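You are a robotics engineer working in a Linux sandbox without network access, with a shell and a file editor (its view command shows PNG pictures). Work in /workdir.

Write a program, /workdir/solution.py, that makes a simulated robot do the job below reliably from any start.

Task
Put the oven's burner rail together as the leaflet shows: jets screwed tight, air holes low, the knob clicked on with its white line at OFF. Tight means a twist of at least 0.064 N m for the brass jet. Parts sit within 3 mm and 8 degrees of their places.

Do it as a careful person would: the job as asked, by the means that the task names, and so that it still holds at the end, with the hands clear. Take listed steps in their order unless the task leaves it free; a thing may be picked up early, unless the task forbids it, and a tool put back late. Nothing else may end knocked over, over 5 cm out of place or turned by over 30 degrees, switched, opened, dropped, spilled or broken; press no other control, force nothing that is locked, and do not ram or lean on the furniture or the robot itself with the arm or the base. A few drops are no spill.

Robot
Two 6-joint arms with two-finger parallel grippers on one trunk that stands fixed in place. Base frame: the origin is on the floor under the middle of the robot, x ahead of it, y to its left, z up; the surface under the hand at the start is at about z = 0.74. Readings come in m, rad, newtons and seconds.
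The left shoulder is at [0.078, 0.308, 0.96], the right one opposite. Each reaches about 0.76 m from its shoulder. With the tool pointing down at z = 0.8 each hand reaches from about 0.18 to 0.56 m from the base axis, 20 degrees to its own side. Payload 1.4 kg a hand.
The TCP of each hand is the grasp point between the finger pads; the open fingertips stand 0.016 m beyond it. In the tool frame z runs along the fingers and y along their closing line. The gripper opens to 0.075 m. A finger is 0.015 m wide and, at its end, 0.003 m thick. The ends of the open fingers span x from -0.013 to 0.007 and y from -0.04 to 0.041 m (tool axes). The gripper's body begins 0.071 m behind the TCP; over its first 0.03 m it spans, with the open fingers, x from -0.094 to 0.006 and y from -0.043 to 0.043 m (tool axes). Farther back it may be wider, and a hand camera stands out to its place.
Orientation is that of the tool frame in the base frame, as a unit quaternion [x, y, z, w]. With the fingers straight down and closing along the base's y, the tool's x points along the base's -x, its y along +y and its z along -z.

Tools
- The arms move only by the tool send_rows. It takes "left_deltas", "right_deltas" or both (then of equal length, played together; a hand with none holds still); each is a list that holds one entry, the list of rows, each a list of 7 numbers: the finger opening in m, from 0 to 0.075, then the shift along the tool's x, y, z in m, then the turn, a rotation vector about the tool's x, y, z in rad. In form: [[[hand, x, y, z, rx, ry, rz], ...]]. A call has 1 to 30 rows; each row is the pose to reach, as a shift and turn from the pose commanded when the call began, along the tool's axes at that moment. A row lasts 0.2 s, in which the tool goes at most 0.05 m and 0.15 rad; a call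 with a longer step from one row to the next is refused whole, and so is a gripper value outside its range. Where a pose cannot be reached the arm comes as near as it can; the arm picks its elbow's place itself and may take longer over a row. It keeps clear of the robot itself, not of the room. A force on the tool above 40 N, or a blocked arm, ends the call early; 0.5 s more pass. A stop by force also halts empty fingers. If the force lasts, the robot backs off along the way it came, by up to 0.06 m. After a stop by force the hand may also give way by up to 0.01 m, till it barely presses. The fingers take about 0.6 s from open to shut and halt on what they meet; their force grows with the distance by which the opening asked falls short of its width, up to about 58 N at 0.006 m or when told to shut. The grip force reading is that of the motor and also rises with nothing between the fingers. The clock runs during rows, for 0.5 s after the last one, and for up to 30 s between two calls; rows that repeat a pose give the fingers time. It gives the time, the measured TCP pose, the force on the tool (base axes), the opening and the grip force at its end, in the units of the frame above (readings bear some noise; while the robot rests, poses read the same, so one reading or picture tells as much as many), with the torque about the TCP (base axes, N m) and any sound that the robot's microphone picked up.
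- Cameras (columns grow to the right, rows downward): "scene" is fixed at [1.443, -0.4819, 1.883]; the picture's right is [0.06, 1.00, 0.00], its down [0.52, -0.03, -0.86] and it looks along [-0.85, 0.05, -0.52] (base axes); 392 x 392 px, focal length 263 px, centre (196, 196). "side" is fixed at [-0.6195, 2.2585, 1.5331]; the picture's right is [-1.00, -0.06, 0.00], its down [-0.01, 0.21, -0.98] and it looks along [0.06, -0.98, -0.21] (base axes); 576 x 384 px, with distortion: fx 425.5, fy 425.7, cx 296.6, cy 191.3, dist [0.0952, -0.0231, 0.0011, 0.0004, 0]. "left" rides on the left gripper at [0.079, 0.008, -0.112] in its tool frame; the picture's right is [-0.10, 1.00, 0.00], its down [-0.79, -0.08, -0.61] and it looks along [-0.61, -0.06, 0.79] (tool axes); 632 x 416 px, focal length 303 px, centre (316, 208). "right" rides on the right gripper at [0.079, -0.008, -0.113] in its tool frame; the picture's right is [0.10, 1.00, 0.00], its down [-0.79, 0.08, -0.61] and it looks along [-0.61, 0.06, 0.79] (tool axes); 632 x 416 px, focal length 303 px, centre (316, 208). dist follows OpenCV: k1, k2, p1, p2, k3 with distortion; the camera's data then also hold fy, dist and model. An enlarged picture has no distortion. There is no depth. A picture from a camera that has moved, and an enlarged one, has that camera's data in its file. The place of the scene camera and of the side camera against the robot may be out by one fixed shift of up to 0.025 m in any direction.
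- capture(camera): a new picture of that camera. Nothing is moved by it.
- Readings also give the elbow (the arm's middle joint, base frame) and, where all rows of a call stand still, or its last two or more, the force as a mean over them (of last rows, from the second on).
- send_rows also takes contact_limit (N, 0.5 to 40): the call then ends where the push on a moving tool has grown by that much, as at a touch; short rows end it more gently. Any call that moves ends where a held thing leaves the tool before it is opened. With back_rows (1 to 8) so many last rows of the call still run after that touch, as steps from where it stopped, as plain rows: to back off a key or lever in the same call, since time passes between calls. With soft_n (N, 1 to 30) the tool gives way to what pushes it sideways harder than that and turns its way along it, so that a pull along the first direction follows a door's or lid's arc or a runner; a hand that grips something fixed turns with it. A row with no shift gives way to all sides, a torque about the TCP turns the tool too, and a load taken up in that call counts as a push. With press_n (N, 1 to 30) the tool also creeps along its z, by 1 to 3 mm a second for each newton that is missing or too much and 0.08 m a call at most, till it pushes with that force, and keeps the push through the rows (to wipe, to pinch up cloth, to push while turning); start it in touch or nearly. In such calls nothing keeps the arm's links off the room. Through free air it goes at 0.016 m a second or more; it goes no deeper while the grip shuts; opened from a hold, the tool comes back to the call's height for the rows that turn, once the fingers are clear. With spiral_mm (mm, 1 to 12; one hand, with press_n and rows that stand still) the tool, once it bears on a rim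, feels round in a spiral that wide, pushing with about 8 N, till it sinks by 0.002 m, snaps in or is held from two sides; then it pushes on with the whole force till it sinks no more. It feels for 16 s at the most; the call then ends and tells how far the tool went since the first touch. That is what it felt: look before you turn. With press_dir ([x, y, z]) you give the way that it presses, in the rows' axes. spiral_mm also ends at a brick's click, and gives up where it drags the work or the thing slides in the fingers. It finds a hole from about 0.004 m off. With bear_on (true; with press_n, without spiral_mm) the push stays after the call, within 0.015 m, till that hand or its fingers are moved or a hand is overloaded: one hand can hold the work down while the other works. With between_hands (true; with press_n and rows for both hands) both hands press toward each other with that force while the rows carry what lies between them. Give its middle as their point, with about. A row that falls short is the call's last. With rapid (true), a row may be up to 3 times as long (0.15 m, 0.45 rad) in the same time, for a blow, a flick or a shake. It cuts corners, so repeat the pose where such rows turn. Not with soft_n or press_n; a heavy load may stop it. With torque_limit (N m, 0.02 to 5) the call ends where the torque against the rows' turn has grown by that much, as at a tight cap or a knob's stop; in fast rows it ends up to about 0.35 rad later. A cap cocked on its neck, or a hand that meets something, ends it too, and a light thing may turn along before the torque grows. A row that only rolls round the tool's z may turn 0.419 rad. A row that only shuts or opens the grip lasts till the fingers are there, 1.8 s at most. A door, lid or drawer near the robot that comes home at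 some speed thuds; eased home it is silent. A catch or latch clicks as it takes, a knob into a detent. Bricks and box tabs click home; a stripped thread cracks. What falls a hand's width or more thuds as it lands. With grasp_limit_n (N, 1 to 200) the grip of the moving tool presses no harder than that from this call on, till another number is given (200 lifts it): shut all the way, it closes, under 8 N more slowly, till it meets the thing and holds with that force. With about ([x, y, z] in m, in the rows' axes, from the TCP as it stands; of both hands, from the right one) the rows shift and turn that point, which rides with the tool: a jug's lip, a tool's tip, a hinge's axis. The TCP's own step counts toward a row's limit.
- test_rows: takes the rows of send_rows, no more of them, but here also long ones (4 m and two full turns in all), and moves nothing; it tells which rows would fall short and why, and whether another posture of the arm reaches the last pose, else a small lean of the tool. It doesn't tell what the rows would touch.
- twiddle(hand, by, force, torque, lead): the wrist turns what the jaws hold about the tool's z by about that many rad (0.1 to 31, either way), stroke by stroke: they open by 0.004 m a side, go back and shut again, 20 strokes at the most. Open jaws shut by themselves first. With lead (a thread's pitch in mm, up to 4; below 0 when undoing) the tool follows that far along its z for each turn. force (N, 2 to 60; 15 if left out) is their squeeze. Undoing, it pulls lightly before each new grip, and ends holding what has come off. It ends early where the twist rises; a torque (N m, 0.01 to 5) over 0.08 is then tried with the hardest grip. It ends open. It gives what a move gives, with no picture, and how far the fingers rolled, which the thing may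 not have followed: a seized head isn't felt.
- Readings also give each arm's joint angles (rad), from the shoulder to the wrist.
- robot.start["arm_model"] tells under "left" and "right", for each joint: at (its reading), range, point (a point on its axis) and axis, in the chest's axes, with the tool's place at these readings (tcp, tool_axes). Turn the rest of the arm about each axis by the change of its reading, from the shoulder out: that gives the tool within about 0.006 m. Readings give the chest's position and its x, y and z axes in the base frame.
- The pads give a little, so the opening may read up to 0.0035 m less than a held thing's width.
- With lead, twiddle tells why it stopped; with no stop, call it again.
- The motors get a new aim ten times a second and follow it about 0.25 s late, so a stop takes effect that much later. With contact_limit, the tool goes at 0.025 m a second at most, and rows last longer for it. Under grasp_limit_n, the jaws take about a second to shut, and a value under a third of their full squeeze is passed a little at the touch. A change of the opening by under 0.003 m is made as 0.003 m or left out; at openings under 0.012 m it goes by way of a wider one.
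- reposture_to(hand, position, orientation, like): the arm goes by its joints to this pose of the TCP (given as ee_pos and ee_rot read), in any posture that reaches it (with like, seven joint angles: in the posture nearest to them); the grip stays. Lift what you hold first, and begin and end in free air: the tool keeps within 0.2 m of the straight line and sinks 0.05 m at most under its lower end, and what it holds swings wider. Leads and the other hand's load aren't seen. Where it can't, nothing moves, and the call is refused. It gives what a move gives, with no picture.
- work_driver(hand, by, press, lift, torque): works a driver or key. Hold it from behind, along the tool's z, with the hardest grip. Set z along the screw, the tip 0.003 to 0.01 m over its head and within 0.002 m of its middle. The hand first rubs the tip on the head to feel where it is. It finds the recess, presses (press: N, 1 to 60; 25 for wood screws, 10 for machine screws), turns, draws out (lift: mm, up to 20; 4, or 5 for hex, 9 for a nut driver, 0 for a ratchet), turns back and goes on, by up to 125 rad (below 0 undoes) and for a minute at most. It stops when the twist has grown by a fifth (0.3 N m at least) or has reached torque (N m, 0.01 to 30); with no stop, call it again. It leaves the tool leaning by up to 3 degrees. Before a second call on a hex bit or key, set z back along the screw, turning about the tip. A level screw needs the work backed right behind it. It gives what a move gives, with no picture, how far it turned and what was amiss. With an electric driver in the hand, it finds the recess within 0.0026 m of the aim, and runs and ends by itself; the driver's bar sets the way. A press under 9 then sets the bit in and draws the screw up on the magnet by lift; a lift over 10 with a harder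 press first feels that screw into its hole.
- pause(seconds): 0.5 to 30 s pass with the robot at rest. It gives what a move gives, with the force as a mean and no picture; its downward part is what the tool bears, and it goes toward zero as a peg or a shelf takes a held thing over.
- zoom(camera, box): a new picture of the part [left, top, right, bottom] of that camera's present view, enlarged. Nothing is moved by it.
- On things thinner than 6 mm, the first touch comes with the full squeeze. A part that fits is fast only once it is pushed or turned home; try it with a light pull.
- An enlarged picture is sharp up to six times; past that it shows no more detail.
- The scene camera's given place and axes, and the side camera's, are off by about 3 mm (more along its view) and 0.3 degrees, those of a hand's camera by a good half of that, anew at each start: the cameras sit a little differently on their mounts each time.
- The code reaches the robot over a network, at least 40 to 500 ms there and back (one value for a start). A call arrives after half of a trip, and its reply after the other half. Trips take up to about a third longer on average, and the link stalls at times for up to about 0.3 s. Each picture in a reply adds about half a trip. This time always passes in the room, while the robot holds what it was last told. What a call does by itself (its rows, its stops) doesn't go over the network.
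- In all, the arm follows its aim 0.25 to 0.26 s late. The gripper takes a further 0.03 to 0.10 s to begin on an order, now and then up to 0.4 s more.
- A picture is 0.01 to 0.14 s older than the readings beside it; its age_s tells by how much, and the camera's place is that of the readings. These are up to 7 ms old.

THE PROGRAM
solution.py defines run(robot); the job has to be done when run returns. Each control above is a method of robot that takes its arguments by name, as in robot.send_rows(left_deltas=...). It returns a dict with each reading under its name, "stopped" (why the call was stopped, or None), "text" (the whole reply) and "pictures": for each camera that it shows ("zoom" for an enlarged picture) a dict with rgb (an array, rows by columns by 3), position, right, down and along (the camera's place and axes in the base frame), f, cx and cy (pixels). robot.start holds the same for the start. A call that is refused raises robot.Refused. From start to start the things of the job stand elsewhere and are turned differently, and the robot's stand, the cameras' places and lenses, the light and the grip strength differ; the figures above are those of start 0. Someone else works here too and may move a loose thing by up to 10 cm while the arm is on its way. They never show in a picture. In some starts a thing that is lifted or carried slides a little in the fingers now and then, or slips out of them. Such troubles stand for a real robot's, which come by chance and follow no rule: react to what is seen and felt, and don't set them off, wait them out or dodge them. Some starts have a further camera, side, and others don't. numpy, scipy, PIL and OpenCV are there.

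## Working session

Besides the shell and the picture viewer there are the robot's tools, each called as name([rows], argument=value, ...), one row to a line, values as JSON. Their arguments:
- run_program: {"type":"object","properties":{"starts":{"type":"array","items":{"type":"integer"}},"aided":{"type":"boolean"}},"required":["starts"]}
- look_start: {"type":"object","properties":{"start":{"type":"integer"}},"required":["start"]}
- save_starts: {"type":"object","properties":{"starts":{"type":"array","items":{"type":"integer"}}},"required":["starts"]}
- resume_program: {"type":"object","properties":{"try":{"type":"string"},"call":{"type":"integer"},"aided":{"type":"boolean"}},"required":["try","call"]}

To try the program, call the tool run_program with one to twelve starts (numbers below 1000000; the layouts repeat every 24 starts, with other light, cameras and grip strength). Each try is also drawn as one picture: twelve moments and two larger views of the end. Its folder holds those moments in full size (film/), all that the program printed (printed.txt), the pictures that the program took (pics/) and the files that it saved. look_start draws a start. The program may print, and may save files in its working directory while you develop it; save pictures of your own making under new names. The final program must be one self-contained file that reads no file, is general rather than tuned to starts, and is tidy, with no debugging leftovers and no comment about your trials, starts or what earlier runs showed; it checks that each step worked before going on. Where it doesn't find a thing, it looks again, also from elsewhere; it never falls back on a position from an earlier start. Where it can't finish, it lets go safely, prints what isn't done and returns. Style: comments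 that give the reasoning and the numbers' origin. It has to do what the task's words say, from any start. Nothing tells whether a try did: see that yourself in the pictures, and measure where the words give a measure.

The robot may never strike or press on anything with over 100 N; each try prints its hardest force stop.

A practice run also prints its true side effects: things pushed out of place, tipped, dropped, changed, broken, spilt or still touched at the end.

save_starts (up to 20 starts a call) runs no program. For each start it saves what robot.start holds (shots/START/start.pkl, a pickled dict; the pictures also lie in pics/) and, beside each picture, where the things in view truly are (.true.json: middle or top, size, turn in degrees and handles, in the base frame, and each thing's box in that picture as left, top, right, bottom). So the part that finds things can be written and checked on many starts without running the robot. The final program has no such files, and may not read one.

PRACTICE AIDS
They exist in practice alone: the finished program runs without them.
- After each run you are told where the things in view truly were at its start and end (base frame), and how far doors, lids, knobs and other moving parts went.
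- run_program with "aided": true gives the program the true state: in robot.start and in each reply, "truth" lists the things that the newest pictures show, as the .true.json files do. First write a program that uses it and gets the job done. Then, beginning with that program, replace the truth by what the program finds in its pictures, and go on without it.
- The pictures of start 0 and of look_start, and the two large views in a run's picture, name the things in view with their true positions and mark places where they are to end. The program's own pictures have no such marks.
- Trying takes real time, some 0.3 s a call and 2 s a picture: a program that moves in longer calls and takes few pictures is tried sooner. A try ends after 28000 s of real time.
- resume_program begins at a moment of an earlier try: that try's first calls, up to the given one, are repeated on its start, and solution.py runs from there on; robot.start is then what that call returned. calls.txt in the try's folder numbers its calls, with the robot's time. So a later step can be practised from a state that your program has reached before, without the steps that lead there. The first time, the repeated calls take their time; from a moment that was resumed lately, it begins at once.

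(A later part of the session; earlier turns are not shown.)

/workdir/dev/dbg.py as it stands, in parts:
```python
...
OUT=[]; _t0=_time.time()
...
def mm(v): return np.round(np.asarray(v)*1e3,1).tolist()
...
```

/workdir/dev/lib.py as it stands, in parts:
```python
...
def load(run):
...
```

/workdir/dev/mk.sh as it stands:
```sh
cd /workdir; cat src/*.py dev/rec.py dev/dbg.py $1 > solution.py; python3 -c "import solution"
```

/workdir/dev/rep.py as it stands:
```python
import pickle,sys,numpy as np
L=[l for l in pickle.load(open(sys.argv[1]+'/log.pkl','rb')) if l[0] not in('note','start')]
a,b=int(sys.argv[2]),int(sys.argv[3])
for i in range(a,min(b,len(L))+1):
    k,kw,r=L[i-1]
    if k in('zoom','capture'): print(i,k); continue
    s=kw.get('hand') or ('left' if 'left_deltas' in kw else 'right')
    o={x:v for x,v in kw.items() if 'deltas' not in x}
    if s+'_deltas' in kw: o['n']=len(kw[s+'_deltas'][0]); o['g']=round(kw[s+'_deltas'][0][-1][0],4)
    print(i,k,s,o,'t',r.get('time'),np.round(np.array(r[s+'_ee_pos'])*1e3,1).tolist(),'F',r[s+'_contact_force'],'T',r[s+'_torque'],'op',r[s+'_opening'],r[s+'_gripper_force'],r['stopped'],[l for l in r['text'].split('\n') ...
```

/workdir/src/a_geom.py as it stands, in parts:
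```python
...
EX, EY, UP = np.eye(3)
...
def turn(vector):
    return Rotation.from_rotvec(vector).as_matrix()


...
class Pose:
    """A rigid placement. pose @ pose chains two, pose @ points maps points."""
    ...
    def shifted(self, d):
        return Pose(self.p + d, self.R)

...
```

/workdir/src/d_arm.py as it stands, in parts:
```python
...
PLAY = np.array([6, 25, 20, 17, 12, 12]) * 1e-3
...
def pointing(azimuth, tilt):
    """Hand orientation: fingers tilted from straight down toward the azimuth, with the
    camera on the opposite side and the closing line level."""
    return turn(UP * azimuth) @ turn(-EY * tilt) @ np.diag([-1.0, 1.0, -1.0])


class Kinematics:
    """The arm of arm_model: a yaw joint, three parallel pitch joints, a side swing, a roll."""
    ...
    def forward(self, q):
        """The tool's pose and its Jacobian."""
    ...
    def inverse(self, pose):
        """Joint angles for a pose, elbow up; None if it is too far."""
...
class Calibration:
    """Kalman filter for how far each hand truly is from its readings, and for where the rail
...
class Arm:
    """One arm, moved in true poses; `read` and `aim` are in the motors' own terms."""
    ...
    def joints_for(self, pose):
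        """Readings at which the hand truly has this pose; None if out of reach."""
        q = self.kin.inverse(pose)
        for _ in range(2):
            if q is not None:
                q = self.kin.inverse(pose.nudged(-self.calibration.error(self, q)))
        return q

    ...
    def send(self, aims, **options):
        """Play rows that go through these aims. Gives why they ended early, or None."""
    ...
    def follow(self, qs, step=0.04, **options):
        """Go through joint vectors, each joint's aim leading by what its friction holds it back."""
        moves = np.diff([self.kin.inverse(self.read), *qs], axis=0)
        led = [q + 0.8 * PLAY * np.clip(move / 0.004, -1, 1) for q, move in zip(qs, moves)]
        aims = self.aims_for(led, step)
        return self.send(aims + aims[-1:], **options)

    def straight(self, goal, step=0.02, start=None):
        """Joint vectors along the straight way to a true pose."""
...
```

```bash
cd /workdir; cut -c1-150 runs/021_start62/dbg.txt | tail -32; echo; grep -v -E ' (rail|identify) ' runs/021_start55/dbg.txt | grep -v 'check.*False' | cut -c1-190 | head -90
```

```text
19 18s vote lomitu 1
20 18s identify gakn 0.88 n123 [251.1,131.7,752.9] el89  true[247.0,137.0,753.0] y-61 t0
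23 27s rail 0.72 n231
23 27s check labuhe 0.84 n36 [481.8,-71.5,751.2] el90 (False,) true[484.0,-61.0,753.0] y62 t0
25 29s rail 0.84 n81
25 29s check labuhe 0.83 n43 [481.5,-69.2,751.6] el90 (False,) true[484.0,-61.0,753.0] y62 t0
26 29s identify labuhe 0.18 n131 [506.2,-244.1,754.4] el89  true[484.0,-61.0,753.0] y62 t0
27 29s identify labuhe 0.12 n169 [863.6,-477.5,759.5] el89  true[484.0,-61.0,753.0] y62 t0
29 33s rail 0.68 n185
30 33s identify smbuhe 0.93 n32 [308.0,-161.3,752.5] el90  true[317.0,-156.0,753.0] y19 t0
31 33s identify labuhe 0.17 n144 [425.5,-235.7,756.9] el90  true[484.0,-61.0,753.0] y62 t0
32 33s identify labuhe 0.21 n153 [424.2,-269.9,753.9] el89  true[484.0,-61.0,753.0] y62 t0
33 33s identify labuhe 0.08 n145 [499.3,-204.6,752.5] el90  true[484.0,-61.0,753.0] y62 t0
34 33s identify labuhe 0.22 n130 [555.6,510.6,749.9] el89  true[484.0,-61.0,753.0] y62 t0
36 36s rail 0.72 n68
36 36s check smbuhe 0.54 n34 [308.4,-161.2,750.8] el90 (False,) true[317.0,-156.0,753.0] y19 t0
37 36s identify labuhe 0.15 n83 [153.9,142.9,752.1] el89  true[279.0,-63.0,753.0] y-166 t0
38 36s identify labuhe 0.86 n141 [273.5,-66.8,751.8] el89  true[279.0,-63.0,753.0] y-166 t0
38 36s plan left brje [352.6,213.8,759.8] az42 t35 w18
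38 36s mishap no clear way for the hand
39 52s plan left brje [352.6,213.8,759.8] az42 t35 w18
39 52s mishap no clear way for the hand
40 66s plan left brje [352.6,213.8,759.8] az42 t35 w18
40 66s mishap no clear way for the hand
41 80s plan left brje [352.6,213.8,759.8] az42 t35 w18
41 80s mishap no clear way for the hand
42 94s plan left brje [352.6,213.8,759.8] az42 t35 w18
42 94s mishap no clear way for the hand
43 107s plan left brje [352.6,213.8,759.8] az42 t35 w18
43 107s mishap no clear way for the hand
44 121s plan left brje [352.6,213.8,759.8] az42 t35 w18
44 121s mishap no clear way for the hand

4 7s vote lomitu 1
5 7s vote lomitu 1
17 21s vote shmitu 0
28 45s plan left brje [486.2,494.0,760.0] az61 t40 w18
33 68s check brje 0.69 n123 [491.1,503.3,750.3] el0 (True,) true[490.0,497.0,749.0] y-119 t90
34 73s at [0.9,1.7,-0.0] [0.1,-0.1,0.0] F[1.7,0.0,0.0] T[0.01,0.02,0.07] op36.0  ["left joints allow a turn about the tool's z of: [2.793,-1.396]"]
35 75s grip 17.0 35.6
36 76s set [392.8,567.1,759.0] az135 t-38 el90
39 87s hold 0.74 change [0.3,0.5,-0.4] [0.1,-0.1,0.2] at [-4.0,0.5,18.0]
40 92s at [2.0,2.2,1.4] [0.3,-0.6,0.2] F[0.1,0.2,-0.5] T[0.02,0.0,0.02] op17.0  ["left joints allow a turn about the tool's z of: [3.491,-0.698]"]
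43 95s check brje 0.79 n87 [400.5,565.6,752.7] el90 (True,) true[403.0,559.0,751.0] y134 t0
43 95s plan left brje [396.7,561.9,762.4] az45 t35 w18
47 107s check brje 0.76 n122 [405.5,565.7,752.9] el90 (True,) true[403.0,559.0,751.0] y134 t0
48 112s at [0.4,0.4,0.9] [0.3,-0.2,0.2] F[-0.4,-0.1,0.8] T[0.0,0.05,-0.01] op36.0  ["left joints allow a turn about the tool's z of: [2.269,-1.92]"]
49 114s grip 17.0 35.0
54 123s hold 0.79 change [0.2,0.3,-0.2] [0.5,-1.2,-0.4] at [8.8,0.3,20.2]
54 123s at [-3.1,1.3,23.4] [-0.6,-0.8,-0.0] F[-7.7,-1.2,-1.1] T[-0.03,-0.04,-0.01] op17.0  ["left joints allow a turn about the tool's z of: [1.92,-2.094]"]
57 128s hold 0.82 change [0.1,-0.0,-0.4] [0.3,-1.1,-0.2] at [8.9,0.3,19.8]
57 128s at [-0.5,1.1,10.2] [-0.4,-0.9,-0.1] F[2.9,-0.1,-1.0] T[0.0,0.0,0.05] op17.0  ["left joints allow a turn about the tool's z of: [1.92,-2.094]"]
58 134s at [1.3,-0.1,13.6] [0.1,-0.3,-0.2] F[-2.1,-0.1,-1.1] T[0.0,-0.03,-0.02] op17.0  ["left joints allow a turn about the tool's z of: [1.92,-2.094]"]
59 137s at [0.9,0.4,11.6] [-0.1,-0.3,-0.1] F[7.2,0.4,-0.1] T[0.01,0.06,0.01] op17.0  ["left joints allow a turn about the tool's z of: [1.92,-2.094]"]
60 141s at [-1.8,-0.4,5.1] [-0.1,0.1,-0.1] F[-3.1,-0.2,-1.4] T[0.01,-0.08,-0.03] op17.0  ["left joints allow a turn about the tool's z of: [1.92,-2.094]"]
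61 145s at [-0.7,0.1,0.4] [-0.2,0.3,-0.0] F[5.8,0.8,-0.2] T[0.01,0.05,-0.01] op17.0  ["left joints allow a turn about the tool's z of: [1.92,-2.094]"]
63 145s hold 0.82 change [-0.2,-0.0,0.2] [0.1,-1.5,-0.1] at [8.7,0.3,20.0]
63 145s seated first jet [-0.4,-0.0,0.9]
67 150s standing first jet 0.78 [-0.2,0.1,0.6] [-0.1,-0.8,0.0] true[656.0,351.0,793.0] y88 t0
67 150s strokes left [656.2,352.0,801.7] az40 t35 .. [655.6,358.1,801.7] az-30 t35
76 166s errors [[-1.3,2.3,0.2],[-0.6,-2.1,-1.1],[-1.3,0.6,-0.5]]
78 174s stroke0 [-0.2,-0.3,0.8] [-0.1,0.1,-0.1] F[-1.9,-0.1,1.0] T[-0.06,-0.08,0.02] op17.3  ["left joints allow a turn about the tool's z of: [2.618,-1.396]"]
79 179s stroke1 [0.0,-1.9,-0.4] [-0.2,0.4,0.5] F[-12.9,-3.5,0.2] T[0.01,0.05,0.09] op17.1 (None,) ["left joints allow a turn about the tool's z of: [1.396,-2.618]"]
83 191s stroke0 [1.7,0.6,2.1] [0.2,-0.1,0.2] F[-2.5,0.0,-1.0] T[0.0,-0.11,-0.01] op17.3  ["left joints allow a turn about the tool's z of: [2.618,-1.396]"]
84 195s stroke1 [1.5,-2.9,1.2] [-0.1,-0.6,0.2] F[-12.4,-3.1,0.5] T[-0.03,-0.03,0.12] op17.3 (None,) ["left joints allow a turn about the tool's z of: [1.396,-2.618]"]
88 207s stroke0 [1.6,-0.0,6.6] [0.1,-0.6,0.2] F[-0.5,-0.2,0.1] T[-0.06,-0.02,-0.03] op17.0  ["left joints allow a turn about the tool's z of: [2.618,-1.396]"]
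89 212s stroke1 [1.7,-2.9,4.7] [-0.4,-0.3,0.1] F[-13.0,-3.9,1.5] T[0.02,-0.03,0.1] op17.0 (None,) ["left joints allow a turn about the tool's z of: [1.396,-2.618]"]
93 223s stroke0 [-0.5,-0.9,-3.4] [-0.3,0.3,-0.3] F[4.8,-0.5,0.1] T[-0.03,0.03,0.03] op17.3  ["left joints allow a turn about the tool's z of: [2.618,-1.396]"]
94 229s stroke1 [-0.8,-1.8,-4.6] [0.4,-0.0,0.2] F[-11.1,-3.1,-0.4] T[0.0,0.04,0.1] op17.3 (None,) ["left joints allow a turn about the tool's z of: [1.396,-2.618]"]
98 241s stroke0 [-0.3,-0.7,-1.7] [-0.0,0.0,-0.2] F[5.5,-0.7,-0.6] T[-0.03,0.03,-0.01] op17.3  ["left joints allow a turn about the tool's z of: [2.618,-1.396]"]
99 246s stroke1 [-0.6,-1.9,-2.9] [0.2,-0.1,0.4] F[-12.5,-2.8,1.8] T[0.03,-0.02,0.12] op17.3 (None,) ["left joints allow a turn about the tool's z of: [1.396,-2.618]"]
103 257s stroke0 [-0.5,0.6,0.2] [-0.2,-0.1,-0.0] F[-2.1,0.9,0.1] T[0.01,-0.04,0.01] op17.4  ["left joints allow a turn about the tool's z of: [2.618,-1.396]"]
104 261s stroke1 [-0.6,-2.0,-1.1] [-0.0,0.1,0.6] F[-12.7,-3.3,0.3] T[0.02,0.02,0.06] op17.4 (None,) ["left joints allow a turn about the tool's z of: [1.396,-2.618]"]
108 273s stroke0 [0.1,0.1,0.0] [0.0,-0.0,0.2] F[-3.2,0.3,0.0] T[0.01,-0.08,0.02] op17.4  ["left joints allow a turn about the tool's z of: [2.618,-1.396]"]
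109 277s stroke1 [0.3,-2.3,-1.0] [0.3,0.1,0.3] F[-12.4,-3.3,-0.7] T[0.0,0.0,0.11] op17.4 (None,) ["left joints allow a turn about the tool's z of: [1.396,-2.618]"]
113 289s stroke0 [0.8,-0.4,2.0] [0.2,-0.1,-0.0] F[-1.9,0.4,0.6] T[-0.02,-0.1,0.0] op17.0  ["left joints allow a turn about the tool's z of: [2.618,-1.396]"]
114 293s stroke1 [0.6,-2.3,0.8] [0.1,-0.2,0.5] F[-13.3,-3.4,-0.4] T[-0.02,0.05,0.07] op17.0 (None,) ["left joints allow a turn about the tool's z of: [1.396,-2.618]"]
118 304s stroke0 [1.0,0.4,5.5] [-0.1,-0.5,-0.0] F[-0.5,-0.1,0.6] T[-0.01,0.0,0.03] op17.0  ["left joints allow a turn about the tool's z of: [2.618,-1.396]"]
119 309s stroke1 [1.9,-3.0,4.0] [-0.2,-0.2,0.4] F[-14.1,-2.9,1.4] T[0.01,-0.02,0.1] op16.6 (None,) ["left joints allow a turn about the tool's z of: [1.396,-2.618]"]
123 320s stroke0 [-0.6,-0.6,-3.9] [0.1,0.4,-0.0] F[-1.5,-0.7,1.1] T[0.01,-0.02,-0.01] op17.4  ["left joints allow a turn about the tool's z of: [2.618,-1.396]"]
124 325s stroke1 [-1.0,-2.0,-5.0] [0.2,0.3,0.8] F[-13.7,-4.0,-0.2] T[-0.02,0.0,0.13] op17.4 (None,) ["left joints allow a turn about the tool's z of: [1.396,-2.618]"]
128 337s stroke0 [0.2,-0.0,-0.4] [0.0,-0.0,0.1] F[-2.8,0.8,-0.6] T[-0.05,-0.12,0.0] op17.3  ["left joints allow a turn about the tool's z of: [2.618,-1.396]"]
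129 342s stroke1 [-0.1,-2.3,-1.4] [0.1,-0.2,0.4] F[-11.8,-2.7,0.0] T[0.01,0.02,0.11] op17.3 (None,) ["left joints allow a turn about the tool's z of: [1.396,-2.618]"]
133 353s stroke0 [0.0,-0.0,-0.9] [-0.1,0.1,0.0] F[-3.6,-0.8,-0.3] T[-0.01,-0.1,-0.04] op17.1  ["left joints allow a turn about the tool's z of: [2.618,-1.396]"]
134 358s stroke1 [-0.2,-2.1,-1.9] [0.2,0.1,0.5] F[-12.8,-2.9,-0.6] T[0.02,-0.02,0.1] op17.1 (None,) ["left joints allow a turn about the tool's z of: [1.396,-2.618]"]
138 369s stroke0 [0.5,-0.0,5.0] [0.1,-0.4,0.2] F[-6.1,0.5,0.2] T[0.02,-0.07,-0.01] op17.0  ["left joints allow a turn about the tool's z of: [2.618,-1.396]"]
139 374s stroke1 [1.2,-2.9,3.5] [-0.2,-0.2,0.4] F[-10.8,-3.5,0.4] T[0.02,-0.02,0.08] op16.6 (None,) ["left joints allow a turn about the tool's z of: [1.396,-2.618]"]
143 386s stroke0 [0.5,0.4,0.6] [0.2,-0.1,-0.0] F[-7.9,0.2,0.0] T[0.05,-0.05,-0.03] op17.3  ["left joints allow a turn about the tool's z of: [2.618,-1.396]"]
144 390s stroke1 [0.4,-2.3,-0.8] [0.1,-0.2,0.5] F[-12.1,-3.7,0.4] T[-0.06,0.0,0.11] op17.3 (None,) ["left joints allow a turn about the tool's z of: [1.396,-2.618]"]
148 402s stroke0 [-0.8,-0.9,-2.5] [-0.1,0.2,0.2] F[-8.7,0.1,-0.4] T[0.02,-0.09,-0.01] op17.3  ["left joints allow a turn about the tool's z of: [2.618,-1.396]"]
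149 406s stroke1 [-0.8,-1.6,-3.5] [0.3,0.4,0.7] F[-13.4,-3.7,0.2] T[0.0,0.04,0.09] op17.3 (None,) ["left joints allow a turn about the tool's z of: [1.396,-2.618]"]
153 418s stroke0 [-0.5,-0.3,-1.8] [0.1,0.4,0.1] F[-9.3,0.0,0.2] T[0.02,-0.1,-0.04] op17.1  ["left joints allow a turn about the tool's z of: [2.618,-1.396]"]
154 423s stroke1 [-1.9,-1.3,-2.3] [0.1,0.5,0.6] F[-13.6,-3.8,0.1] T[-0.01,-0.02,0.11] op17.4 (None,) ["left joints allow a turn about the tool's z of: [1.396,-2.618]"]
158 435s stroke0 [-0.6,-1.2,-2.6] [-0.3,0.0,-0.2] F[10.7,0.6,-0.2] T[-0.08,0.11,0.01] op17.4  ["left joints allow a turn about the tool's z of: [2.618,-1.396]"]
159 438s stroke1 [-1.7,-7.2,-3.2] [-0.4,0.4,40.0] F[-2.3,-1.0,0.5] T[0.0,-0.12,-0.11] op17.1 ('stopped in row 7 (left hand): the torque grew by the amount asked; the commanded pose is now th
163 441s standing first jet 0.79 [-0.9,-0.1,-2.6] [0.2,-1.6,-0.0] true[656.0,351.0,789.0] y89 t0
163 441s plan left brje [445.5,404.8,758.1] az59 t-0 w18
167 458s check brje 0.73 n120 [446.0,405.9,748.2] el-0 (True,) true[444.0,401.0,749.0] y-122 t90
168 463s at [-2.2,-2.7,-0.4] [0.0,0.1,0.9] F[1.5,-0.9,-0.2] T[-0.03,0.03,-0.01] op36.2  ["left joints allow a turn about the tool's z of: [2.793,-1.222]"]
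169 464s grip 17.3 34.0
170 466s set [457.6,399.9,759.5] az15 t0 el-0
173 474s hold 0.79 change [0.3,1.1,-0.1] [-0.0,0.2,-0.5] at [-13.0,0.4,10.4]
174 479s at [2.0,-0.2,-0.7] [0.0,-0.5,0.2] F[-0.8,-0.1,-0.1] T[-0.01,-0.02,0.0] op17.3  ["left joints allow a turn about the tool's z of: [2.094,-2.094]"]
177 482s check brje 0.72 n116 [463.6,395.5,748.6] el0 (True,) true[461.0,392.0,749.0] y-76 t90
177 482s plan left brje [457.6,394.0,759.9] az14 t40 w18
181 504s check brje 0.80 n123 [463.5,396.4,749.1] el0 (True,) true[461.0,392.0,749.0] y-76 t90
182 509s at [0.2,-0.3,0.9] [-0.1,0.1,-0.2] F[1.2,-1.1,-0.6] T[0.03,0.13,0.0] op36.2  ["left joints allow a turn about the tool's z of: [2.094,-2.094]"]
183 511s grip 17.0 35.8
184 513s set [442.9,349.3,762.7] az75 t-32 el90
187 523s hold 0.75 change [0.2,0.1,-0.3] [0.0,0.3,0.0] at [-5.0,0.5,20.0]
188 528s at [2.7,-0.2,0.7] [-0.2,-0.5,0.3] F[-1.0,-0.7,0.1] T[0.0,0.01,0.04] op17.0  ["left joints allow a turn about the tool's z of: [2.967,-1.222]"]
191 531s check brje 0.90 n69 [444.8,344.6,751.6] el90 (True,) true[443.0,342.0,751.0] y48 t0
191 531s plan left brje [439.5,344.6,761.3] az-0 t35 w18
195 545s check brje 0.77 n122 [447.0,343.7,750.7] el90 (True,) true[443.0,342.0,751.0] y48 t0
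196 550s at [1.3,-0.1,1.8] [0.1,-0.3,0.1] F[-1.3,-1.3,-0.5] T[0.01,-0.02,0.01] op35.8  ["left joints allow a turn about the tool's z of: [1.92,-2.269]"]
197 552s grip 16.6 35.1
202 561s hold 0.77 change [-0.2,0.3,-0.2] [0.0,-1.7,-0.0] at [9.6,0.4,20.5]
202 561s at [-4.3,1.6,19.0] [0.7,-0.8,-0.2] F[2.1,-0.6,-1.1] T[-0.03,0.04,-0.01] op16.6  ["left joints allow a turn about the tool's z of: [2.269,-1.745]"]
205 566s hold 0.75 change [0.0,-0.0,0.1] [0.1,0.0,-0.1] at [9.6,0.3,20.5]
205 566s at [-1.1,-1.2,9.4] [-0.3,0.4,-0.1] F[0.1,-0.5,-1.7] T[-0.04,-0.01,-0.01] op16.6  ["left joints allow a turn about the tool's z of: [2.443,-1.745]"]
206 572s at [0.7,-0.2,11.5] [-0.0,-0.2,-0.0] F[0.7,0.0,-0.9] T[-0.03,0.0,-0.01] op16.6  ["left joints allow a turn about the tool's z of: [2.443,-1.745]"]
207 577s at [1.4,0.1,3.9] [0.1,-0.5,-0.1] F[-3.3,0.5,-0.2] T[-0.03,-0.03,-0.06] op16.6  ["left joints allow a turn about the tool's z of: [2.443,-1.745]"]
209 577s hold 0.78 change [0.1,0.0,-0.1] [-0.0,0.5,0.0] at [9.7,0.4,20.4]
```

```bash
cd /workdir; cat > dev/v.sh <<'E'
# usage: v.sh run from to [exclude-regex]
awk -v a=$2 -v b=$3 '$1+0>=a && $1+0<=b || !($1 ~ /^[0-9]+$/)' /workdir/runs/$1/dbg.txt | grep -v -E " (${4:-rail|identify}) " | grep -v 'check.*False' | sed -e 's/\["[a-z]* joints allow[^"]*"\]*//' -e 's/the commanded pose is now the measured one//' | cut -c1-${W:-170}
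E
sh dev/v.sh 021_start55 209 400 'rail|identify|stroke0'; python3 dev/rep.py runs/021_start55 159 159 | cut -c1-600
```

```text
209 577s hold 0.78 change [0.1,0.0,-0.1] [-0.0,0.5,0.0] at [9.7,0.4,20.4]
209 577s seated middle jet [1.7,0.2,4.5]
209 577s mishap the middle jet didn't go on
214 587s hold 0.81 change [-0.2,0.1,0.1] [-0.1,-1.0,0.1] at [9.5,0.4,20.5]
214 587s at [1.4,0.1,31.1] [0.2,-1.2,0.1] F[-1.7,0.5,-1.9] T[-0.01,-0.04,0.04] op16.6  
217 592s hold 0.82 change [0.0,-0.0,-0.0] [0.0,-0.0,-0.0] at [9.5,0.4,20.5]
217 592s at [-0.0,-0.5,14.1] [-0.0,-0.4,-0.0] F[-2.7,-1.0,-0.1] T[0.0,0.01,-0.01] op16.6  
218 598s at [-1.8,-0.2,7.5] [0.0,0.3,0.1] F[-1.1,0.6,-1.2] T[0.04,-0.01,0.0] op16.6  
219 602s at [0.6,-0.1,11.0] [0.1,0.0,0.1] F[-2.3,0.1,-1.4] T[-0.06,-0.01,0.0] op16.6  
220 606s at [2.2,0.8,4.8] [0.0,-0.9,0.0] F[-4.0,0.3,0.2] T[0.01,-0.03,0.03] op16.6  
222 606s hold 0.82 change [0.2,-0.0,-0.4] [0.2,0.3,-0.1] at [9.7,0.4,20.1]
222 606s seated middle jet [2.5,0.7,5.7]
222 606s mishap the middle jet didn't go on
227 616s hold 0.79 change [-0.2,0.0,0.3] [-0.1,-0.2,0.1] at [9.5,0.4,20.4]
227 616s at [-1.9,1.2,21.7] [0.2,0.2,0.0] F[0.0,-0.3,-2.6] T[0.03,0.04,0.01] op16.6  
230 621s hold 0.81 change [-0.1,0.0,0.1] [-0.0,-0.2,0.0] at [9.4,0.4,20.4]
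230 621s at [3.8,0.6,21.8] [-0.1,-1.3,0.4] F[-3.8,0.7,-0.5] T[-0.04,-0.03,0.05] op16.6  
231 627s at [0.7,0.4,9.9] [0.0,-0.1,-0.3] F[3.8,1.1,0.0] T[-0.01,0.02,0.0] op16.6  
232 632s at [-0.1,0.5,0.4] [-0.0,0.2,0.1] F[-4.6,-0.4,0.5] T[0.05,-0.07,0.04] op16.6  
234 632s hold 0.83 change [0.1,-0.0,-0.2] [0.0,-1.5,-0.0] at [9.5,0.4,20.2]
234 632s seated middle jet [-0.1,-0.2,0.6]
238 637s standing middle jet 0.75 [0.5,-0.8,-0.2] [-0.4,-0.8,-0.0] true[655.0,266.0,793.0] y31 t0
238 637s strokes left [654.9,267.2,801.7] az39 t35 .. [655.2,274.4,801.7] az-45 t35
247 653s errors [[0.3,-2.0,-2.1],[-0.5,-1.9,-0.8],[0.2,-1.2,0.0]]
250 668s stroke1 [-1.0,1.9,-2.9] [0.9,0.5,1.1] F[-9.4,-0.9,-2.4] T[0.08,0.05,0.1] op17.3 (None,) 
255 686s stroke1 [11.3,-0.3,8.2] [0.2,-3.2,0.2] F[-11.7,-1.4,0.0] T[0.07,-0.04,0.05] op0.0 (None,) 
260 703s stroke1 [-0.8,1.7,-1.1] [0.4,0.2,0.9] F[-13.7,-1.0,0.0] T[0.0,0.05,0.08] op17.3 (None,) 
265 720s stroke1 [-2.2,3.3,-0.6] [0.7,0.5,1.3] F[-14.9,-0.1,0.6] T[0.0,0.05,0.1] op17.3 (None,) 
270 737s stroke1 [-1.1,2.2,-1.0] [0.5,0.5,1.3] F[-14.5,-1.1,0.5] T[-0.01,0.05,0.1] op17.1 (None,) 
275 754s stroke1 [-0.6,1.8,4.2] [0.1,0.6,1.2] F[-13.2,-1.4,0.1] T[0.0,-0.01,0.1] op17.3 (None,) 
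280 770s stroke1 [-0.9,2.0,3.9] [0.5,0.1,1.1] F[-14.6,-0.6,0.3] T[0.04,-0.01,0.13] op17.3 (None,) 
285 788s stroke1 [-1.9,2.6,1.6] [0.2,0.1,1.2] F[-14.5,-1.2,0.4] T[-0.04,0.04,0.08] op17.0 (None,) 
290 806s stroke1 [-1.3,2.3,-3.8] [0.9,0.3,0.9] F[-14.6,-2.2,-0.8] T[0.05,0.04,0.09] op17.3 (None,) 
295 823s stroke1 [-0.2,0.9,7.2] [-0.1,-0.0,1.2] F[-9.1,-1.3,1.9] T[-0.02,0.06,0.11] op17.0 (None,) 
300 839s stroke1 [-0.0,0.8,4.2] [-0.2,-0.2,0.8] F[-13.9,-0.7,1.1] T[0.01,0.01,0.11] op17.0 (None,) 
302 843s mishap stopped in row 4 (left hand): the force on the tool passed its limit at 40 N (the readings are from after the stop); 
303 844s strokes left [655.3,266.8,801.7] az39 t35 .. [655.6,273.9,801.7] az-45 t35
312 858s errors [[0.2,-0.5,0.4],[-0.9,-1.6,-0.7],[-1.4,-0.5,-1.4]]
315 873s stroke1 [-4.1,3.5,-5.9] [1.0,1.2,1.0] F[-13.9,-1.4,-0.4] T[0.02,0.0,0.13] op17.3 (None,) ,'stops so far: 1,the hardest at 40 N']
320 890s stroke1 [-1.6,1.1,0.4] [0.5,0.3,0.7] F[-13.6,-0.9,0.2] T[0.07,0.04,0.08] op17.3 (None,) ,'stops so far: 1,the hardest at 40 N']
325 908s stroke1 [-1.8,1.5,-4.1] [0.6,0.3,0.7] F[-10.5,-1.5,1.4] T[0.04,0.03,0.17] op17.3 (None,) ,'stops so far: 1,the hardest at 40 N']
330 925s stroke1 [-4.3,3.6,-1.9] [1.0,0.9,1.1] F[-14.2,-1.7,-0.3] T[0.09,-0.04,0.17] op17.3 (None,) ,'stops so far: 1,the hardest at 40 N']
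335 943s stroke1 [-1.2,1.0,-3.7] [0.4,0.9,1.2] F[-12.8,-1.7,0.7] T[0.03,0.01,0.17] op17.4 (None,) ,'stops so far: 1,the hardest at 40 N']
340 962s stroke1 [5.6,-4.0,9.7] [-0.3,-2.0,10.9] F[0.6,-0.1,0.2] T[-0.02,0.02,-0.03] op0.0 ('stopped in row 13 (left hand): the held thing left the tool; ',) ,'stops so f
344 965s standing middle jet 0.76 [0.0,-0.6,-3.6] [-0.5,-0.7,-0.0] true[655.0,266.0,789.0] y13 t0
344 965s mishap no hand can get at the brass jet
345 969s mishap no hand can get at the brass jet
346 971s mishap no hand can get at the brass jet
347 972s mishap no hand can get at the brass jet
159 send_rows left {'torque_limit': 0.12, 'n': 13, 'g': 0.0} t 437.7 [650.8, 349.9, 799.5] F [-2.3, -1.0, 0.5] T [0.0, -0.12, -0.11] op 0.0171 16.7 stopped in row 7 (left hand): the torque grew by the amount asked; the commanded pose is now the measured one ["left joints allow a turn about the tool's z of: [2.094, -1.92]", 'stopped in row 7 (left hand): the torque grew by the amount asked; the commanded pose is now the measured one']
```

```bash
cd /workdir; cat > dev/j1.py <<'E'
exec(open('/workdir/dev/off.py').read())
def calls(run,side='left'):
    L=[l for l in pickle.load(open(run+'/log.pkl','rb')) if l[0]!='note']; st=L[0][2]; K=Kinematics(st,side)
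    rd=lambda r: Pose(r[side+'_ee_pos'],Rotation.from_quat(r[side+'_ee_rot']).as_matrix())
    C=rd(st); last=st
    for i,(k,kw,r) in enumerate(L):
        if k=='send_rows' and side+'_deltas' in kw:
            rows=np.array(kw[side+'_deltas'][0]); P=[C@Pose(x[1:4],turn(x[4:])) for x in rows]
            yield i,K,[K.inverse(p) for p in [C]+P],K.inverse(rd(last)),K.inverse(rd(r)),rd(r),P[-1],r,last,kw
            C=rd(r) if r['stopped'] else P[-1]
        if r and 'time' in r: last=r
if __name__=='__main__':
  for i,K,Q,q0,q1,R,C,r,last,kw in calls(sys.argv[1]):
    if int(sys.argv[2])<=i<=int(sys.argv[3]) and len(Q)>2:
        d=np.diff(Q,axis=0)[:,1]; sh=(np.abs(d)>.03).sum()>4 and (d>.03).sum()>2 and (d<-.03).sum()>2
        print(i,'S' if sh else 'F',len(Q)-1,'dt %.1f'%(r['time']-last['time']),'r%.2f'%np.linalg.norm((R.p-K.base)[:2]),'before',np.round((q0-Q[-1])*1e3).astype(int),'after',np.round((q1-Q[-1])*1e3).astype(int),(R.p-C.p)*1e3)
E
python3 dev/j1.py runs/021_start55 30 135
```

```text
30 F 18 dt 4.5 r0.46 before [ -431  -491   -50  1100  -444 -1349] after [ -4  -8   6  16 -12  -9] [-4.6 -1.4 -0.1]
32 F 15 dt 4.8 r0.47 before [   4 -105    0  125   -4    5] after [-1  1  7  4 -4 -1] [-3.5 -1.3 -2.8]
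34 S 15 dt 4.5 r0.47 before [ -2 -55 -12  86  -8  -4] after [-3  3  2 -1 -3 -3] [-1.7  0.7 -2. ]
36 F 3 dt 1.5 r0.47 before [ -3  86  30 -89  -3  -3] after [ -1  26  14 -17  -1  -2] [ -5.5  -1.5 -14. ]
37 F 27 dt 7.5 r0.42 before [ 660 -313  377 -808 1096 -711] after [  1 -21  -3   7  22  -8] [-0.4  3.4  5.8]
38 S 13 dt 3.5 r0.42 before [  1 -24  13  17  22  -8] after [-2  7 13 -4  9 -4] [-4.4 -3.  -6.2]
40 S 17 dt 5.0 r0.43 before [ -2 -54  39  33  13  -6] after [-4 -1  5 -1  1 -2] [-1.8  0.1 -0.5]
42 F 4 dt 1.7 r0.43 before [  -2  120   12 -105    7   -4] after [-1 28  3  5  7 -4] [ -4.4  -4.4 -12.3]
44 F 27 dt 7.2 r0.42 before [-354  555 -630  857 -737 1189] after [-6  6  2  8 -8  8] [-3.3 -1.3 -3.9]
46 F 15 dt 4.7 r0.43 before [ -15 -102   -8  127  -13    0] after [-2  3  1  6  0  0] [-2.3 -0.5 -2.2]
48 S 17 dt 4.8 r0.43 before [ -3 -79 -31 119   0   3] after [-1  2  7 -3  3  1] [-2.5 -0.7 -2.1]
50 F 3 dt 1.5 r0.43 before [  -1   95   36 -102    2    1] after [ -1  20  15 -15   2   0] [ -5.2  -2.8 -11. ]
51 F 16 dt 4.1 r0.60 before [-526 -513 1149 -637  151  211] after [  1 -25  28 -18   6  12] [-0.4  0.1  6.5]
52 S 13 dt 3.5 r0.59 before [  1 -28  22  -8   6  12] after [1 9 5 5 1 1] [-3.5 -0.6 -7.7]
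55 S 13 dt 5.5 r0.60 before [ -6 -39  56 -16 -13   2] after [-1 12  5  1  3  2] [-3.2  0.7 -8.6]
58 S 13 dt 5.4 r0.60 before [ -6 -13  53 -38  -9   2] after [ 0  8 -5  9  1  0] [-1.9  0.3 -3.8]
59 S 13 dt 3.6 r0.60 before [  0   7 -12  14   1  -2] after [-2  6 -4  6 -1 -1] [-1.4  0.7 -2.9]
60 S 13 dt 3.5 r0.60 before [-3  5 -5  6 -4 -2] after [ -1   1  25 -15  -3  -1] [-3.5  0.2 -7.9]
61 S 17 dt 4.3 r0.60 before [ -2 -16  21   8  -4  -1] after [-3  3  0 14 -6  0] [-3.7  0.4 -3.2]
65 F 4 dt 1.8 r0.60 before [  -2   50  137 -153   -2   -1] after [ -1  34  15 -14  -2  -2] [ -3.9  -0.1 -24. ]
68 F 10 dt 5.0 r0.60 before [ 63 -54  61 -55 329 498] after [  2 -12 -37  35  11   9] [ 1.6  0.3 15.9]
71 F 11 dt 4.8 r0.59 before [ -65  110 -336  298 -359 -578] after [ -5 -16   8  12 -10 -13] [-3.   1.9  5.1]
74 F 12 dt 5.2 r0.60 before [ -74 -145  308 -255 -377 -598] after [ -4 -28  34 -11 -16 -15] [-2.2  0.2  5. ]
77 S 17 dt 6.6 r0.59 before [ -2 -27 -44  74 -12  -8] after [-1 -1 20 -7 -2 -2] [-3.6  0.2 -5.9]
79 F 13 dt 4.4 r0.60 before [ 143  -21   34  -17  739 1174] after [  7 -14  20  -8  13  20] [-1.4 -3.   1.4]
81 F 14 dt 3.8 r0.60 before [ -140   -11    30   -19  -741 -1171] after [ -7 -24  13  -9 -16 -14] [2.1 2.2 9.9]
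82 S 15 dt 3.9 r0.60 before [ -2  -7 -13  17  -7  -5] after [-2 10 -5  7 -1  1] [-2.   0.8 -5. ]
84 F 13 dt 4.7 r0.60 before [ 143   -6   -3    1  746 1179] after [  8 -26  42 -35  11  19] [ 1.1 -3.6  3.7]
86 F 14 dt 3.7 r0.60 before [ -139   -17    40   -39  -745 -1174] after [ -9 -38  40 -32 -18 -23] [ 1.8  3.4 10.2]
87 S 15 dt 4.0 r0.60 before [ -5 -21  16  -6  -8 -14] after [-1 -4  2  4  1  2] [-0.8  1.   1.2]
89 F 13 dt 4.6 r0.60 before [ 144  -36   27  -16  746 1181] after [  7 -29  15  -8   7  20] [ 2.3 -3.3 11.8]
91 F 14 dt 3.7 r0.60 before [ -141   -24    20   -15  -748 -1172] after [ -7 -31  28 -19 -13 -18] [1.2 2.8 9.4]
92 F 13 dt 3.6 r0.59 before [ -2 -14   4   7  -3  -8] after [-3  4  4  5 -2  0] [-2.9  1.3 -4.1]
94 F 13 dt 5.9 r0.59 before [ 141  -14   24  -14  734 1175] after [  8 -26  51 -35  21  14] [-1.2 -1.9  0.2]
96 F 14 dt 3.7 r0.60 before [ -140   -20    55   -45  -731 -1171] after [ -7 -37  42 -28 -18 -18] [0.8 1.9 9. ]
97 F 13 dt 3.6 r0.60 before [ -2 -21  17  -2  -8  -8] after [-1  2 11 -3  0 -2] [-2.7  0.3 -4.8]
99 F 13 dt 4.9 r0.59 before [ 144  -21   37  -25  741 1173] after [  8 -28  53 -37  19  17] [-1.1 -2.6  0.6]
101 F 14 dt 3.7 r0.60 before [ -140   -21    56   -45  -735 -1172] after [ -7 -26  17 -13 -12 -16] [2.  2.5 9.9]
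102 F 13 dt 3.4 r0.59 before [ -2 -10  -8  13  -3  -7] after [ -3  -5  25 -10  -2  -4] [-3.5  1.3 -4.5]
104 F 13 dt 4.3 r0.59 before [ 140  -29   47  -26  738 1173] after [  6 -28  47 -27  16  19] [-1.7 -2.2  2.4]
106 F 14 dt 3.7 r0.60 before [ -141   -25    56   -41  -737 -1168] after [ -6 -28  22 -13 -12 -17] [1.2 2.2 9.8]
107 F 13 dt 3.5 r0.59 before [ -1 -12  -4  14  -2  -7] after [-3 -1 21 -7 -4  0] [-3.9  1.4 -6. ]
109 F 13 dt 4.7 r0.60 before [ 141  -21   36  -20  742 1178] after [  8 -21  36 -21  19  15] [-1.3 -2.3  1.4]
111 F 14 dt 3.7 r0.60 before [ -140   -22    54   -39  -736 -1175] after [ -7 -37  43 -31 -12 -20] [1.  3.  8.9]
112 F 13 dt 3.5 r0.60 before [ -2 -20  17  -4  -3 -10] after [-2 -2 15 -6 -2 -1] [-2.4  0.6 -3.8]
114 F 13 dt 4.3 r0.60 before [ 144  -20   23  -13  744 1175] after [  8 -29  42 -28  15  20] [-0.1 -2.8  4.3]
116 F 14 dt 3.7 r0.60 before [ -140   -24    48   -38  -739 -1169] after [ -7 -48  59 -37 -13 -23] [-0.2  2.7 10.7]
117 S 15 dt 3.9 r0.60 before [ -2 -32  34 -11  -4 -13] after [ -4 -13  20  -6  -6  -2] [-1.9  1.2  1.2]
119 F 13 dt 4.7 r0.60 before [ 140  -41   38  -19  734 1175] after [  7 -31  21 -11   8  22] [ 1.7 -3.3 11.3]
121 F 14 dt 3.7 r0.60 before [ -141   -30    35   -26  -747 -1170] after [ -9 -37  37 -27 -18 -19] [ 2.   3.  10.6]
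122 F 13 dt 3.5 r0.59 before [ -4 -20  11  -1  -9  -9] after [-1 -2 21 -7 -4 -3] [-3.6  0.1 -5.6]
124 F 13 dt 4.8 r0.59 before [ 144  -13   28  -15  740 1175] after [  8 -24  52 -34  20  22] [-2.1 -2.9 -1.2]
126 F 14 dt 3.7 r0.60 before [ -140   -19    58   -45  -736 -1168] after [ -9 -35  34 -30 -20 -22] [ 2.9  2.9 10.6]
127 S 15 dt 4.0 r0.60 before [ -4 -18   8  -4 -10 -12] after [-2  1 12 -1 -2 -2] [-3.1  0.8 -4.6]
129 F 13 dt 4.7 r0.60 before [ 143  -18   28  -15  742 1176] after [  8 -29  51 -34  15  17] [-1.2 -2.9  2. ]
131 F 14 dt 3.7 r0.60 before [ -140   -25    59   -45  -739 -1174] after [ -9 -35  35 -22 -18 -22] [ 0.9  2.9 10. ]
132 F 13 dt 3.4 r0.60 before [ -4 -19   9   4  -9 -12] after [-3  1 14 -3 -5 -4] [-3.3  1.1 -5.3]
134 F 13 dt 4.7 r0.59 before [ 141  -15   23  -11  737 1174] after [  8 -22  39 -23  18  17] [-1.4 -2.4  1. ]
```

```bash
cd /workdir; cat > dev/e10.py <<'E'
def main(robot):
    cal=Calibration(); L=Arm(robot,'left',cal); Rr=Arm(robot,'right',cal)
    Rr.follow([Rr.joints_for(Pose([.27,-.42,.96],pointing(0,0)))])
    rng=np.random.default_rng(1); trail={1:.8*PLAY.copy(),-1:.8*PLAY.copy()}
    K=L.kin
    def step(want,n=1):
        q=K.inverse(L.read); aim=K.inverse(L.aim); miss=want-q; side=np.sign(miss)
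        lead=np.maximum((aim-q)*side,np.where(side>0,trail[1],trail[-1]))
        new=np.where(np.abs(miss)>4e-4,want+side*lead,aim)
        L.send([K.forward(new)[0]]*n)
        q2=K.inverse(L.read); mv=q2-q
        for s in(1,-1): trail[s]=np.where(mv*s>5e-4,(new-q2)*s,trail[s])
        OUT.append('   miss %s -> %s  cart %s  lead %s'%(mm(miss),mm(want-q2),mm(L.read.p-K.forward(want)[0].p),np.round((new-q2)*1e3).astype(int).tolist()))
    for p,az,t in(([.33,.42,.89],0,0),([.52,.42,.89],0.2,.45),([.63,.5,.88],.3,.7)):
        P=Pose(p,pointing(az,t)); L.follow([L.joints_for(P.shifted(UP*.02))]); OUT.append('posture %s q %s'%(p,L.q.round(2).tolist()))
        for k in range(3):
            g=P.shifted(rng.normal(size=3)*.003)
            OUT.append(' target')
            for i in range(4): step(K.inverse(g),1+(k==2))
            OUT.append(' down'); step(K.inverse(g.shifted(-UP*.006)),1+(k==2)); step(K.inverse(g.shifted(-UP*.012)),1+(k==2))
            L.follow(L.straight(P.shifted(UP*.02)))
E
sh dev/mk.sh dev/e10.py
```

```text
(no output)
```

run_program(starts=[55])

```text
start 55: the program ran to its end; ended at 87 s after 67 calls; force stops 0; side effects: none; picture: runs/022_start55/film.png
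truly, at the start (base frame, m): burner rail middle [0.625, 0.267, 0.763], turned -91.0 degrees; long mixer tube middle [0.501, 0.278, 0.777], turned 152.0 degrees; large burner head middle [0.594, -0.018, 0.753], turned 87.0 degrees; short mixer tube middle [0.396, 0.47, 0.765], turned -46.0 degrees; small burner head middle [0.407, -0.011, 0.753], turned 119.0 degrees; long mixer tube middle [0.399, 0.24, 0.777], turned 11.0 degrees; large burner head middle [0.474, 0.097, 0.753], turned 18.0 degrees; brass jet middle [0.49, 0.497, 0.749], turned -119.0 degrees; brass jet middle [0.444, 0.401, 0.749], turned -122.0 degrees; brass jet middle [0.503, 0.18, 0.749], turned -59.0 degrees; gas knob middle [0.385, 0.099, 0.753], turned -92.0 degrees
truly, at the end (base frame, m): burner rail middle [0.625, 0.267, 0.763], turned -91.0 degrees; long mixer tube middle [0.501, 0.278, 0.777], turned 152.0 degrees; large burner head middle [0.594, -0.018, 0.753], turned 87.0 degrees; short mixer tube middle [0.396, 0.47, 0.765], turned -46.0 degrees; small burner head middle [0.407, -0.011, 0.753], turned 119.0 degrees; long mixer tube middle [0.399, 0.24, 0.777], turned 11.0 degrees; large burner head middle [0.474, 0.097, 0.753], turned 18.0 degrees; brass jet middle [0.49, 0.497, 0.749], turned -119.0 degrees; brass jet middle [0.444, 0.401, 0.749], turned -122.0 degrees; brass jet middle [0.503, 0.18, 0.749], turned -59.0 degrees; gas knob middle [0.385, 0.099, 0.753], turned -92.0 degrees; coal grate middle [0.661, 0.655, 0.751], turned -90.0 degrees; grill bar middle [0.465, 0.655, 0.75], turned -90.0 degrees; grill bar middle [0.465, 0.705, 0.75], turned -90.0 degrees; grill bar middle [0.465, 0.755, 0.75], turned -90.0 degrees; leaflet middle [0.812, 0.198, 0.873],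 turned -92.0 degrees
mishaps 0 wall 73
```

```bash
cd /workdir; cat runs/022_start55/dbg.txt | sed 's/, /,/g; s/miss.*-> //' 
```

```text
posture [0.33,0.42,0.89] q [-0.36,0.28,1.79,1.07,1.57,-0.35]
 target
   [-5.1,-8.1,-8.1,-5.3,0.3,-1.1]  cart [-3.5,-3.1,-3.6]  lead [-11,12,8,-19,-13,-23]
   [-2.2,1.0,-4.4,9.0,2.2,3.8]  cart [1.2,-0.5,-1.0]  lead [-13,-19,-20,-10,-11,-20]
   [0.9,3.6,3.9,-3.1,-0.4,0.9]  cart [0.6,0.6,1.9]  lead [-12,16,-16,11,9,11]
   [-2.8,2.0,3.5,-2.5,3.3,-2.8]  cart [1.2,-1.2,1.3]  lead [2,17,11,-12,-8,8]
 down
   [1.2,3.1,-3.2,-1.8,-0.7,5.2]  cart [-1.3,0.2,0.3]  lead [-11,21,8,-14,8,-14]
   [-3.6,-6.3,6.4,-0.9,1.9,4.4]  cart [1.9,-0.6,-0.5]  lead [-2,14,15,-15,-6,12]
 target
   [5.3,-1.7,-5.6,-9.0,-2.2,3.3]  cart [-4.6,0.4,-1.1]  lead [-5,13,9,-24,0,-11]
   [4.3,-3.0,3.9,11.8,0.7,0.3]  cart [3.1,2.5,-0.5]  lead [3,10,-13,-12,-5,12]
   [1.2,-3.2,4.2,-5.4,0.4,-2.8]  cart [-0.3,0.1,0.2]  lead [4,6,13,5,0,9]
   [1.2,-3.6,-2.0,1.2,0.4,1.2]  cart [-0.7,0.1,-1.4]  lead [5,3,11,-11,0,-10]
 down
   [0.5,5.8,-2.5,1.1,-0.4,-1.5]  cart [-0.2,0.1,1.1]  lead [6,15,9,-10,0,8]
   [-0.5,1.0,-0.2,1.9,-1.1,-0.5]  cart [0.4,0.2,0.2]  lead [5,16,9,-8,-1,-10]
 target
   [4.6,-6.8,3.7,-3.9,1.5,-3.4]  cart [-0.7,0.8,-1.0]  lead [-1,10,12,-12,2,-14]
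   [-0.2,-6.7,2.7,-0.4,0.4,5.8]  cart [0.3,0.3,-1.3]  lead [5,3,15,-12,2,-8]
   [-0.6,-6.7,2.3,1.9,1.1,5.4]  cart [0.8,0.2,-1.5]  lead [5,-4,17,-11,3,13]
   [2.1,-7.8,1.7,-2.1,-1.0,-1.9]  cart [-0.8,0.5,-1.7]  lead [1,-12,19,3,2,11]
 down
   [0.4,0.7,-2.0,-3.1,0.4,2.4]  cart [-1.3,-0.3,-0.1]  lead [5,-11,17,-14,2,-6]
   [-1.8,9.1,-2.2,2.0,-0.8,-1.7]  cart [0.6,-0.2,2.0]  lead [3,-2,15,-12,1,10]
posture [0.52,0.42,0.89] q [-0.26,0.56,1.4,0.73,1.54,-0.06]
 target
   [2.0,-5.2,-11.3,-6.4,0.8,-2.9]  cart [-5.2,-0.7,-6.2]  lead [8,20,3,-19,2,9]
   [0.6,-6.4,11.1,3.7,-0.3,-1.0]  cart [3.4,1.2,0.8]  lead [9,-17,-2,-15,2,-7]
   [-1.5,-5.4,9.4,4.3,-1.2,-3.0]  cart [3.4,0.2,0.8]  lead [8,-23,13,7,1,-9]
   [-1.4,-4.7,7.2,-0.3,-2.0,-2.3]  cart [1.7,0.0,0.1]  lead [0,-27,20,7,-1,-12]
 down
   [2.8,0.0,-12.4,-20.9,2.0,-0.0]  cart [-8.6,-1.3,-5.0]  lead [3,-17,7,-14,1,-12]
   [-0.9,5.9,1.8,-7.8,0.3,-0.3]  cart [-0.7,-0.7,2.8]  lead [7,-11,9,-22,1,-12]
 target
   [-1.7,5.7,7.1,-14.8,-0.4,-0.9]  cart [-0.8,-1.0,3.8]  lead [5,-11,16,-37,-2,-13]
   [-1.6,7.9,-4.4,23.8,-0.6,4.4]  cart [4.8,0.8,3.8]  lead [1,-3,12,-13,-2,-8]
   [-0.4,5.0,0.2,13.6,0.7,5.6]  cart [3.5,0.9,3.2]  lead [1,2,-1,21,-1,-3]
   [0.5,7.3,-3.8,-1.4,-0.3,3.3]  cart [-1.0,0.2,2.0]  lead [2,9,-5,19,1,1]
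 down
   [-1.6,10.8,14.0,-7.9,-0.2,4.6]  cart [3.1,0.3,8.7]  lead [3,20,9,-21,1,5]
   [0.2,0.1,6.1,0.2,0.2,2.6]  cart [1.8,0.7,1.9]  lead [2,20,15,-20,1,8]
 target
   [1.7,0.6,-13.7,6.7,0.5,2.5]  cart [-2.5,0.2,-3.5]  lead [5,20,1,-14,1,10]
   [-0.6,-2.4,-11.9,-12.8,0.1,-1.0]  cart [-6.4,-2.0,-5.5]  lead [5,18,-11,6,1,9]
   [-0.1,-1.3,-0.9,-4.2,-0.7,-1.0]  cart [-1.3,-0.3,-1.1]  lead [2,8,-12,-18,0,4]
   [-0.5,-1.4,0.6,9.1,-0.3,-0.1]  cart [2.2,0.4,0.2]  lead [2,6,-11,-9,0,4]
 down
   [-1.0,4.7,2.3,1.7,-2.5,-0.1]  cart [1.4,0.3,3.0]  lead [1,23,3,-7,-2,4]
   [0.4,1.8,4.9,-6.7,0.8,0.8]  cart [0.0,0.1,1.9]  lead [1,24,8,-14,-1,5]
posture [0.63,0.5,0.88] q [-0.35,0.91,0.93,0.6,1.54,-0.04]
 target
   [0.1,0.1,-25.7,0.0,-1.9,1.1]  cart [-6.1,-1.7,-9.4]  lead [1,31,-17,-15,-10,13]
   [1.1,-2.3,-12.6,23.0,3.8,-2.3]  cart [1.5,0.5,-3.2]  lead [2,28,-30,8,-6,11]
   [0.2,-3.7,7.0,4.8,3.9,-1.1]  cart [2.4,0.3,1.1]  lead [2,4,-23,13,2,4]
   [-0.8,-0.8,1.7,3.1,0.1,-2.5]  cart [1.1,-0.2,0.6]  lead [1,3,-16,16,2,1]
 down
   [0.9,2.2,19.7,-20.1,2.7,-1.7]  cart [0.6,0.3,6.2]  lead [2,6,4,-12,4,0]
   [0.2,5.0,7.4,-15.0,1.6,-1.6]  cart [-0.8,-0.5,3.9]  lead [2,11,11,-27,6,-2]
 target
   [-3.8,0.4,17.2,-13.4,-1.8,-4.8]  cart [1.8,-1.7,5.0]  lead [-3,21,29,-40,2,-8]
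   [-3.6,-0.2,-8.4,17.4,-2.9,-4.5]  cart [2.2,-1.2,-1.1]  lead [-6,20,20,-23,-1,-12]
   [1.0,0.2,-7.8,16.3,-0.6,-2.9]  cart [1.3,1.1,-0.8]  lead [-5,21,-4,4,-2,-15]
   [-0.6,-3.4,5.4,-6.1,-0.8,5.2]  cart [-0.3,-0.1,-0.7]  lead [1,17,2,-2,-3,-10]
 down
   [0.5,3.6,-8.0,-3.4,-1.5,4.5]  cart [-2.5,-0.1,-1.3]  lead [-5,21,12,-26,-4,6]
   [-0.4,-0.8,10.0,-2.4,-0.9,4.5]  cart [1.7,0.7,3.0]  lead [1,20,22,-29,-5,11]
 target
   [3.0,-3.9,7.6,1.9,5.4,1.5]  cart [1.5,1.6,0.8]  lead [8,-38,20,-27,10,14]
   [0.3,4.4,-10.0,11.7,1.5,-6.5]  cart [0.4,-0.2,0.2]  lead [9,-33,10,10,11,8]
   [0.8,-0.8,-8.7,0.9,-2.0,-3.4]  cart [-2.2,-0.0,-3.6]  lead [9,19,1,11,9,-13]
   [-0.6,1.1,-7.4,-2.4,0.9,0.3]  cart [-2.0,-1.2,-2.4]  lead [9,-32,-6,8,10,-13]
 down
   [-2.8,2.6,-2.8,-14.3,-3.3,0.0]  cart [-3.0,-2.2,-1.3]  lead [6,22,7,-6,7,-13]
   [-1.4,-7.4,8.4,-7.3,-0.4,2.2]  cart [0.1,-0.6,-2.1]  lead [5,14,15,-13,6,-11]
```

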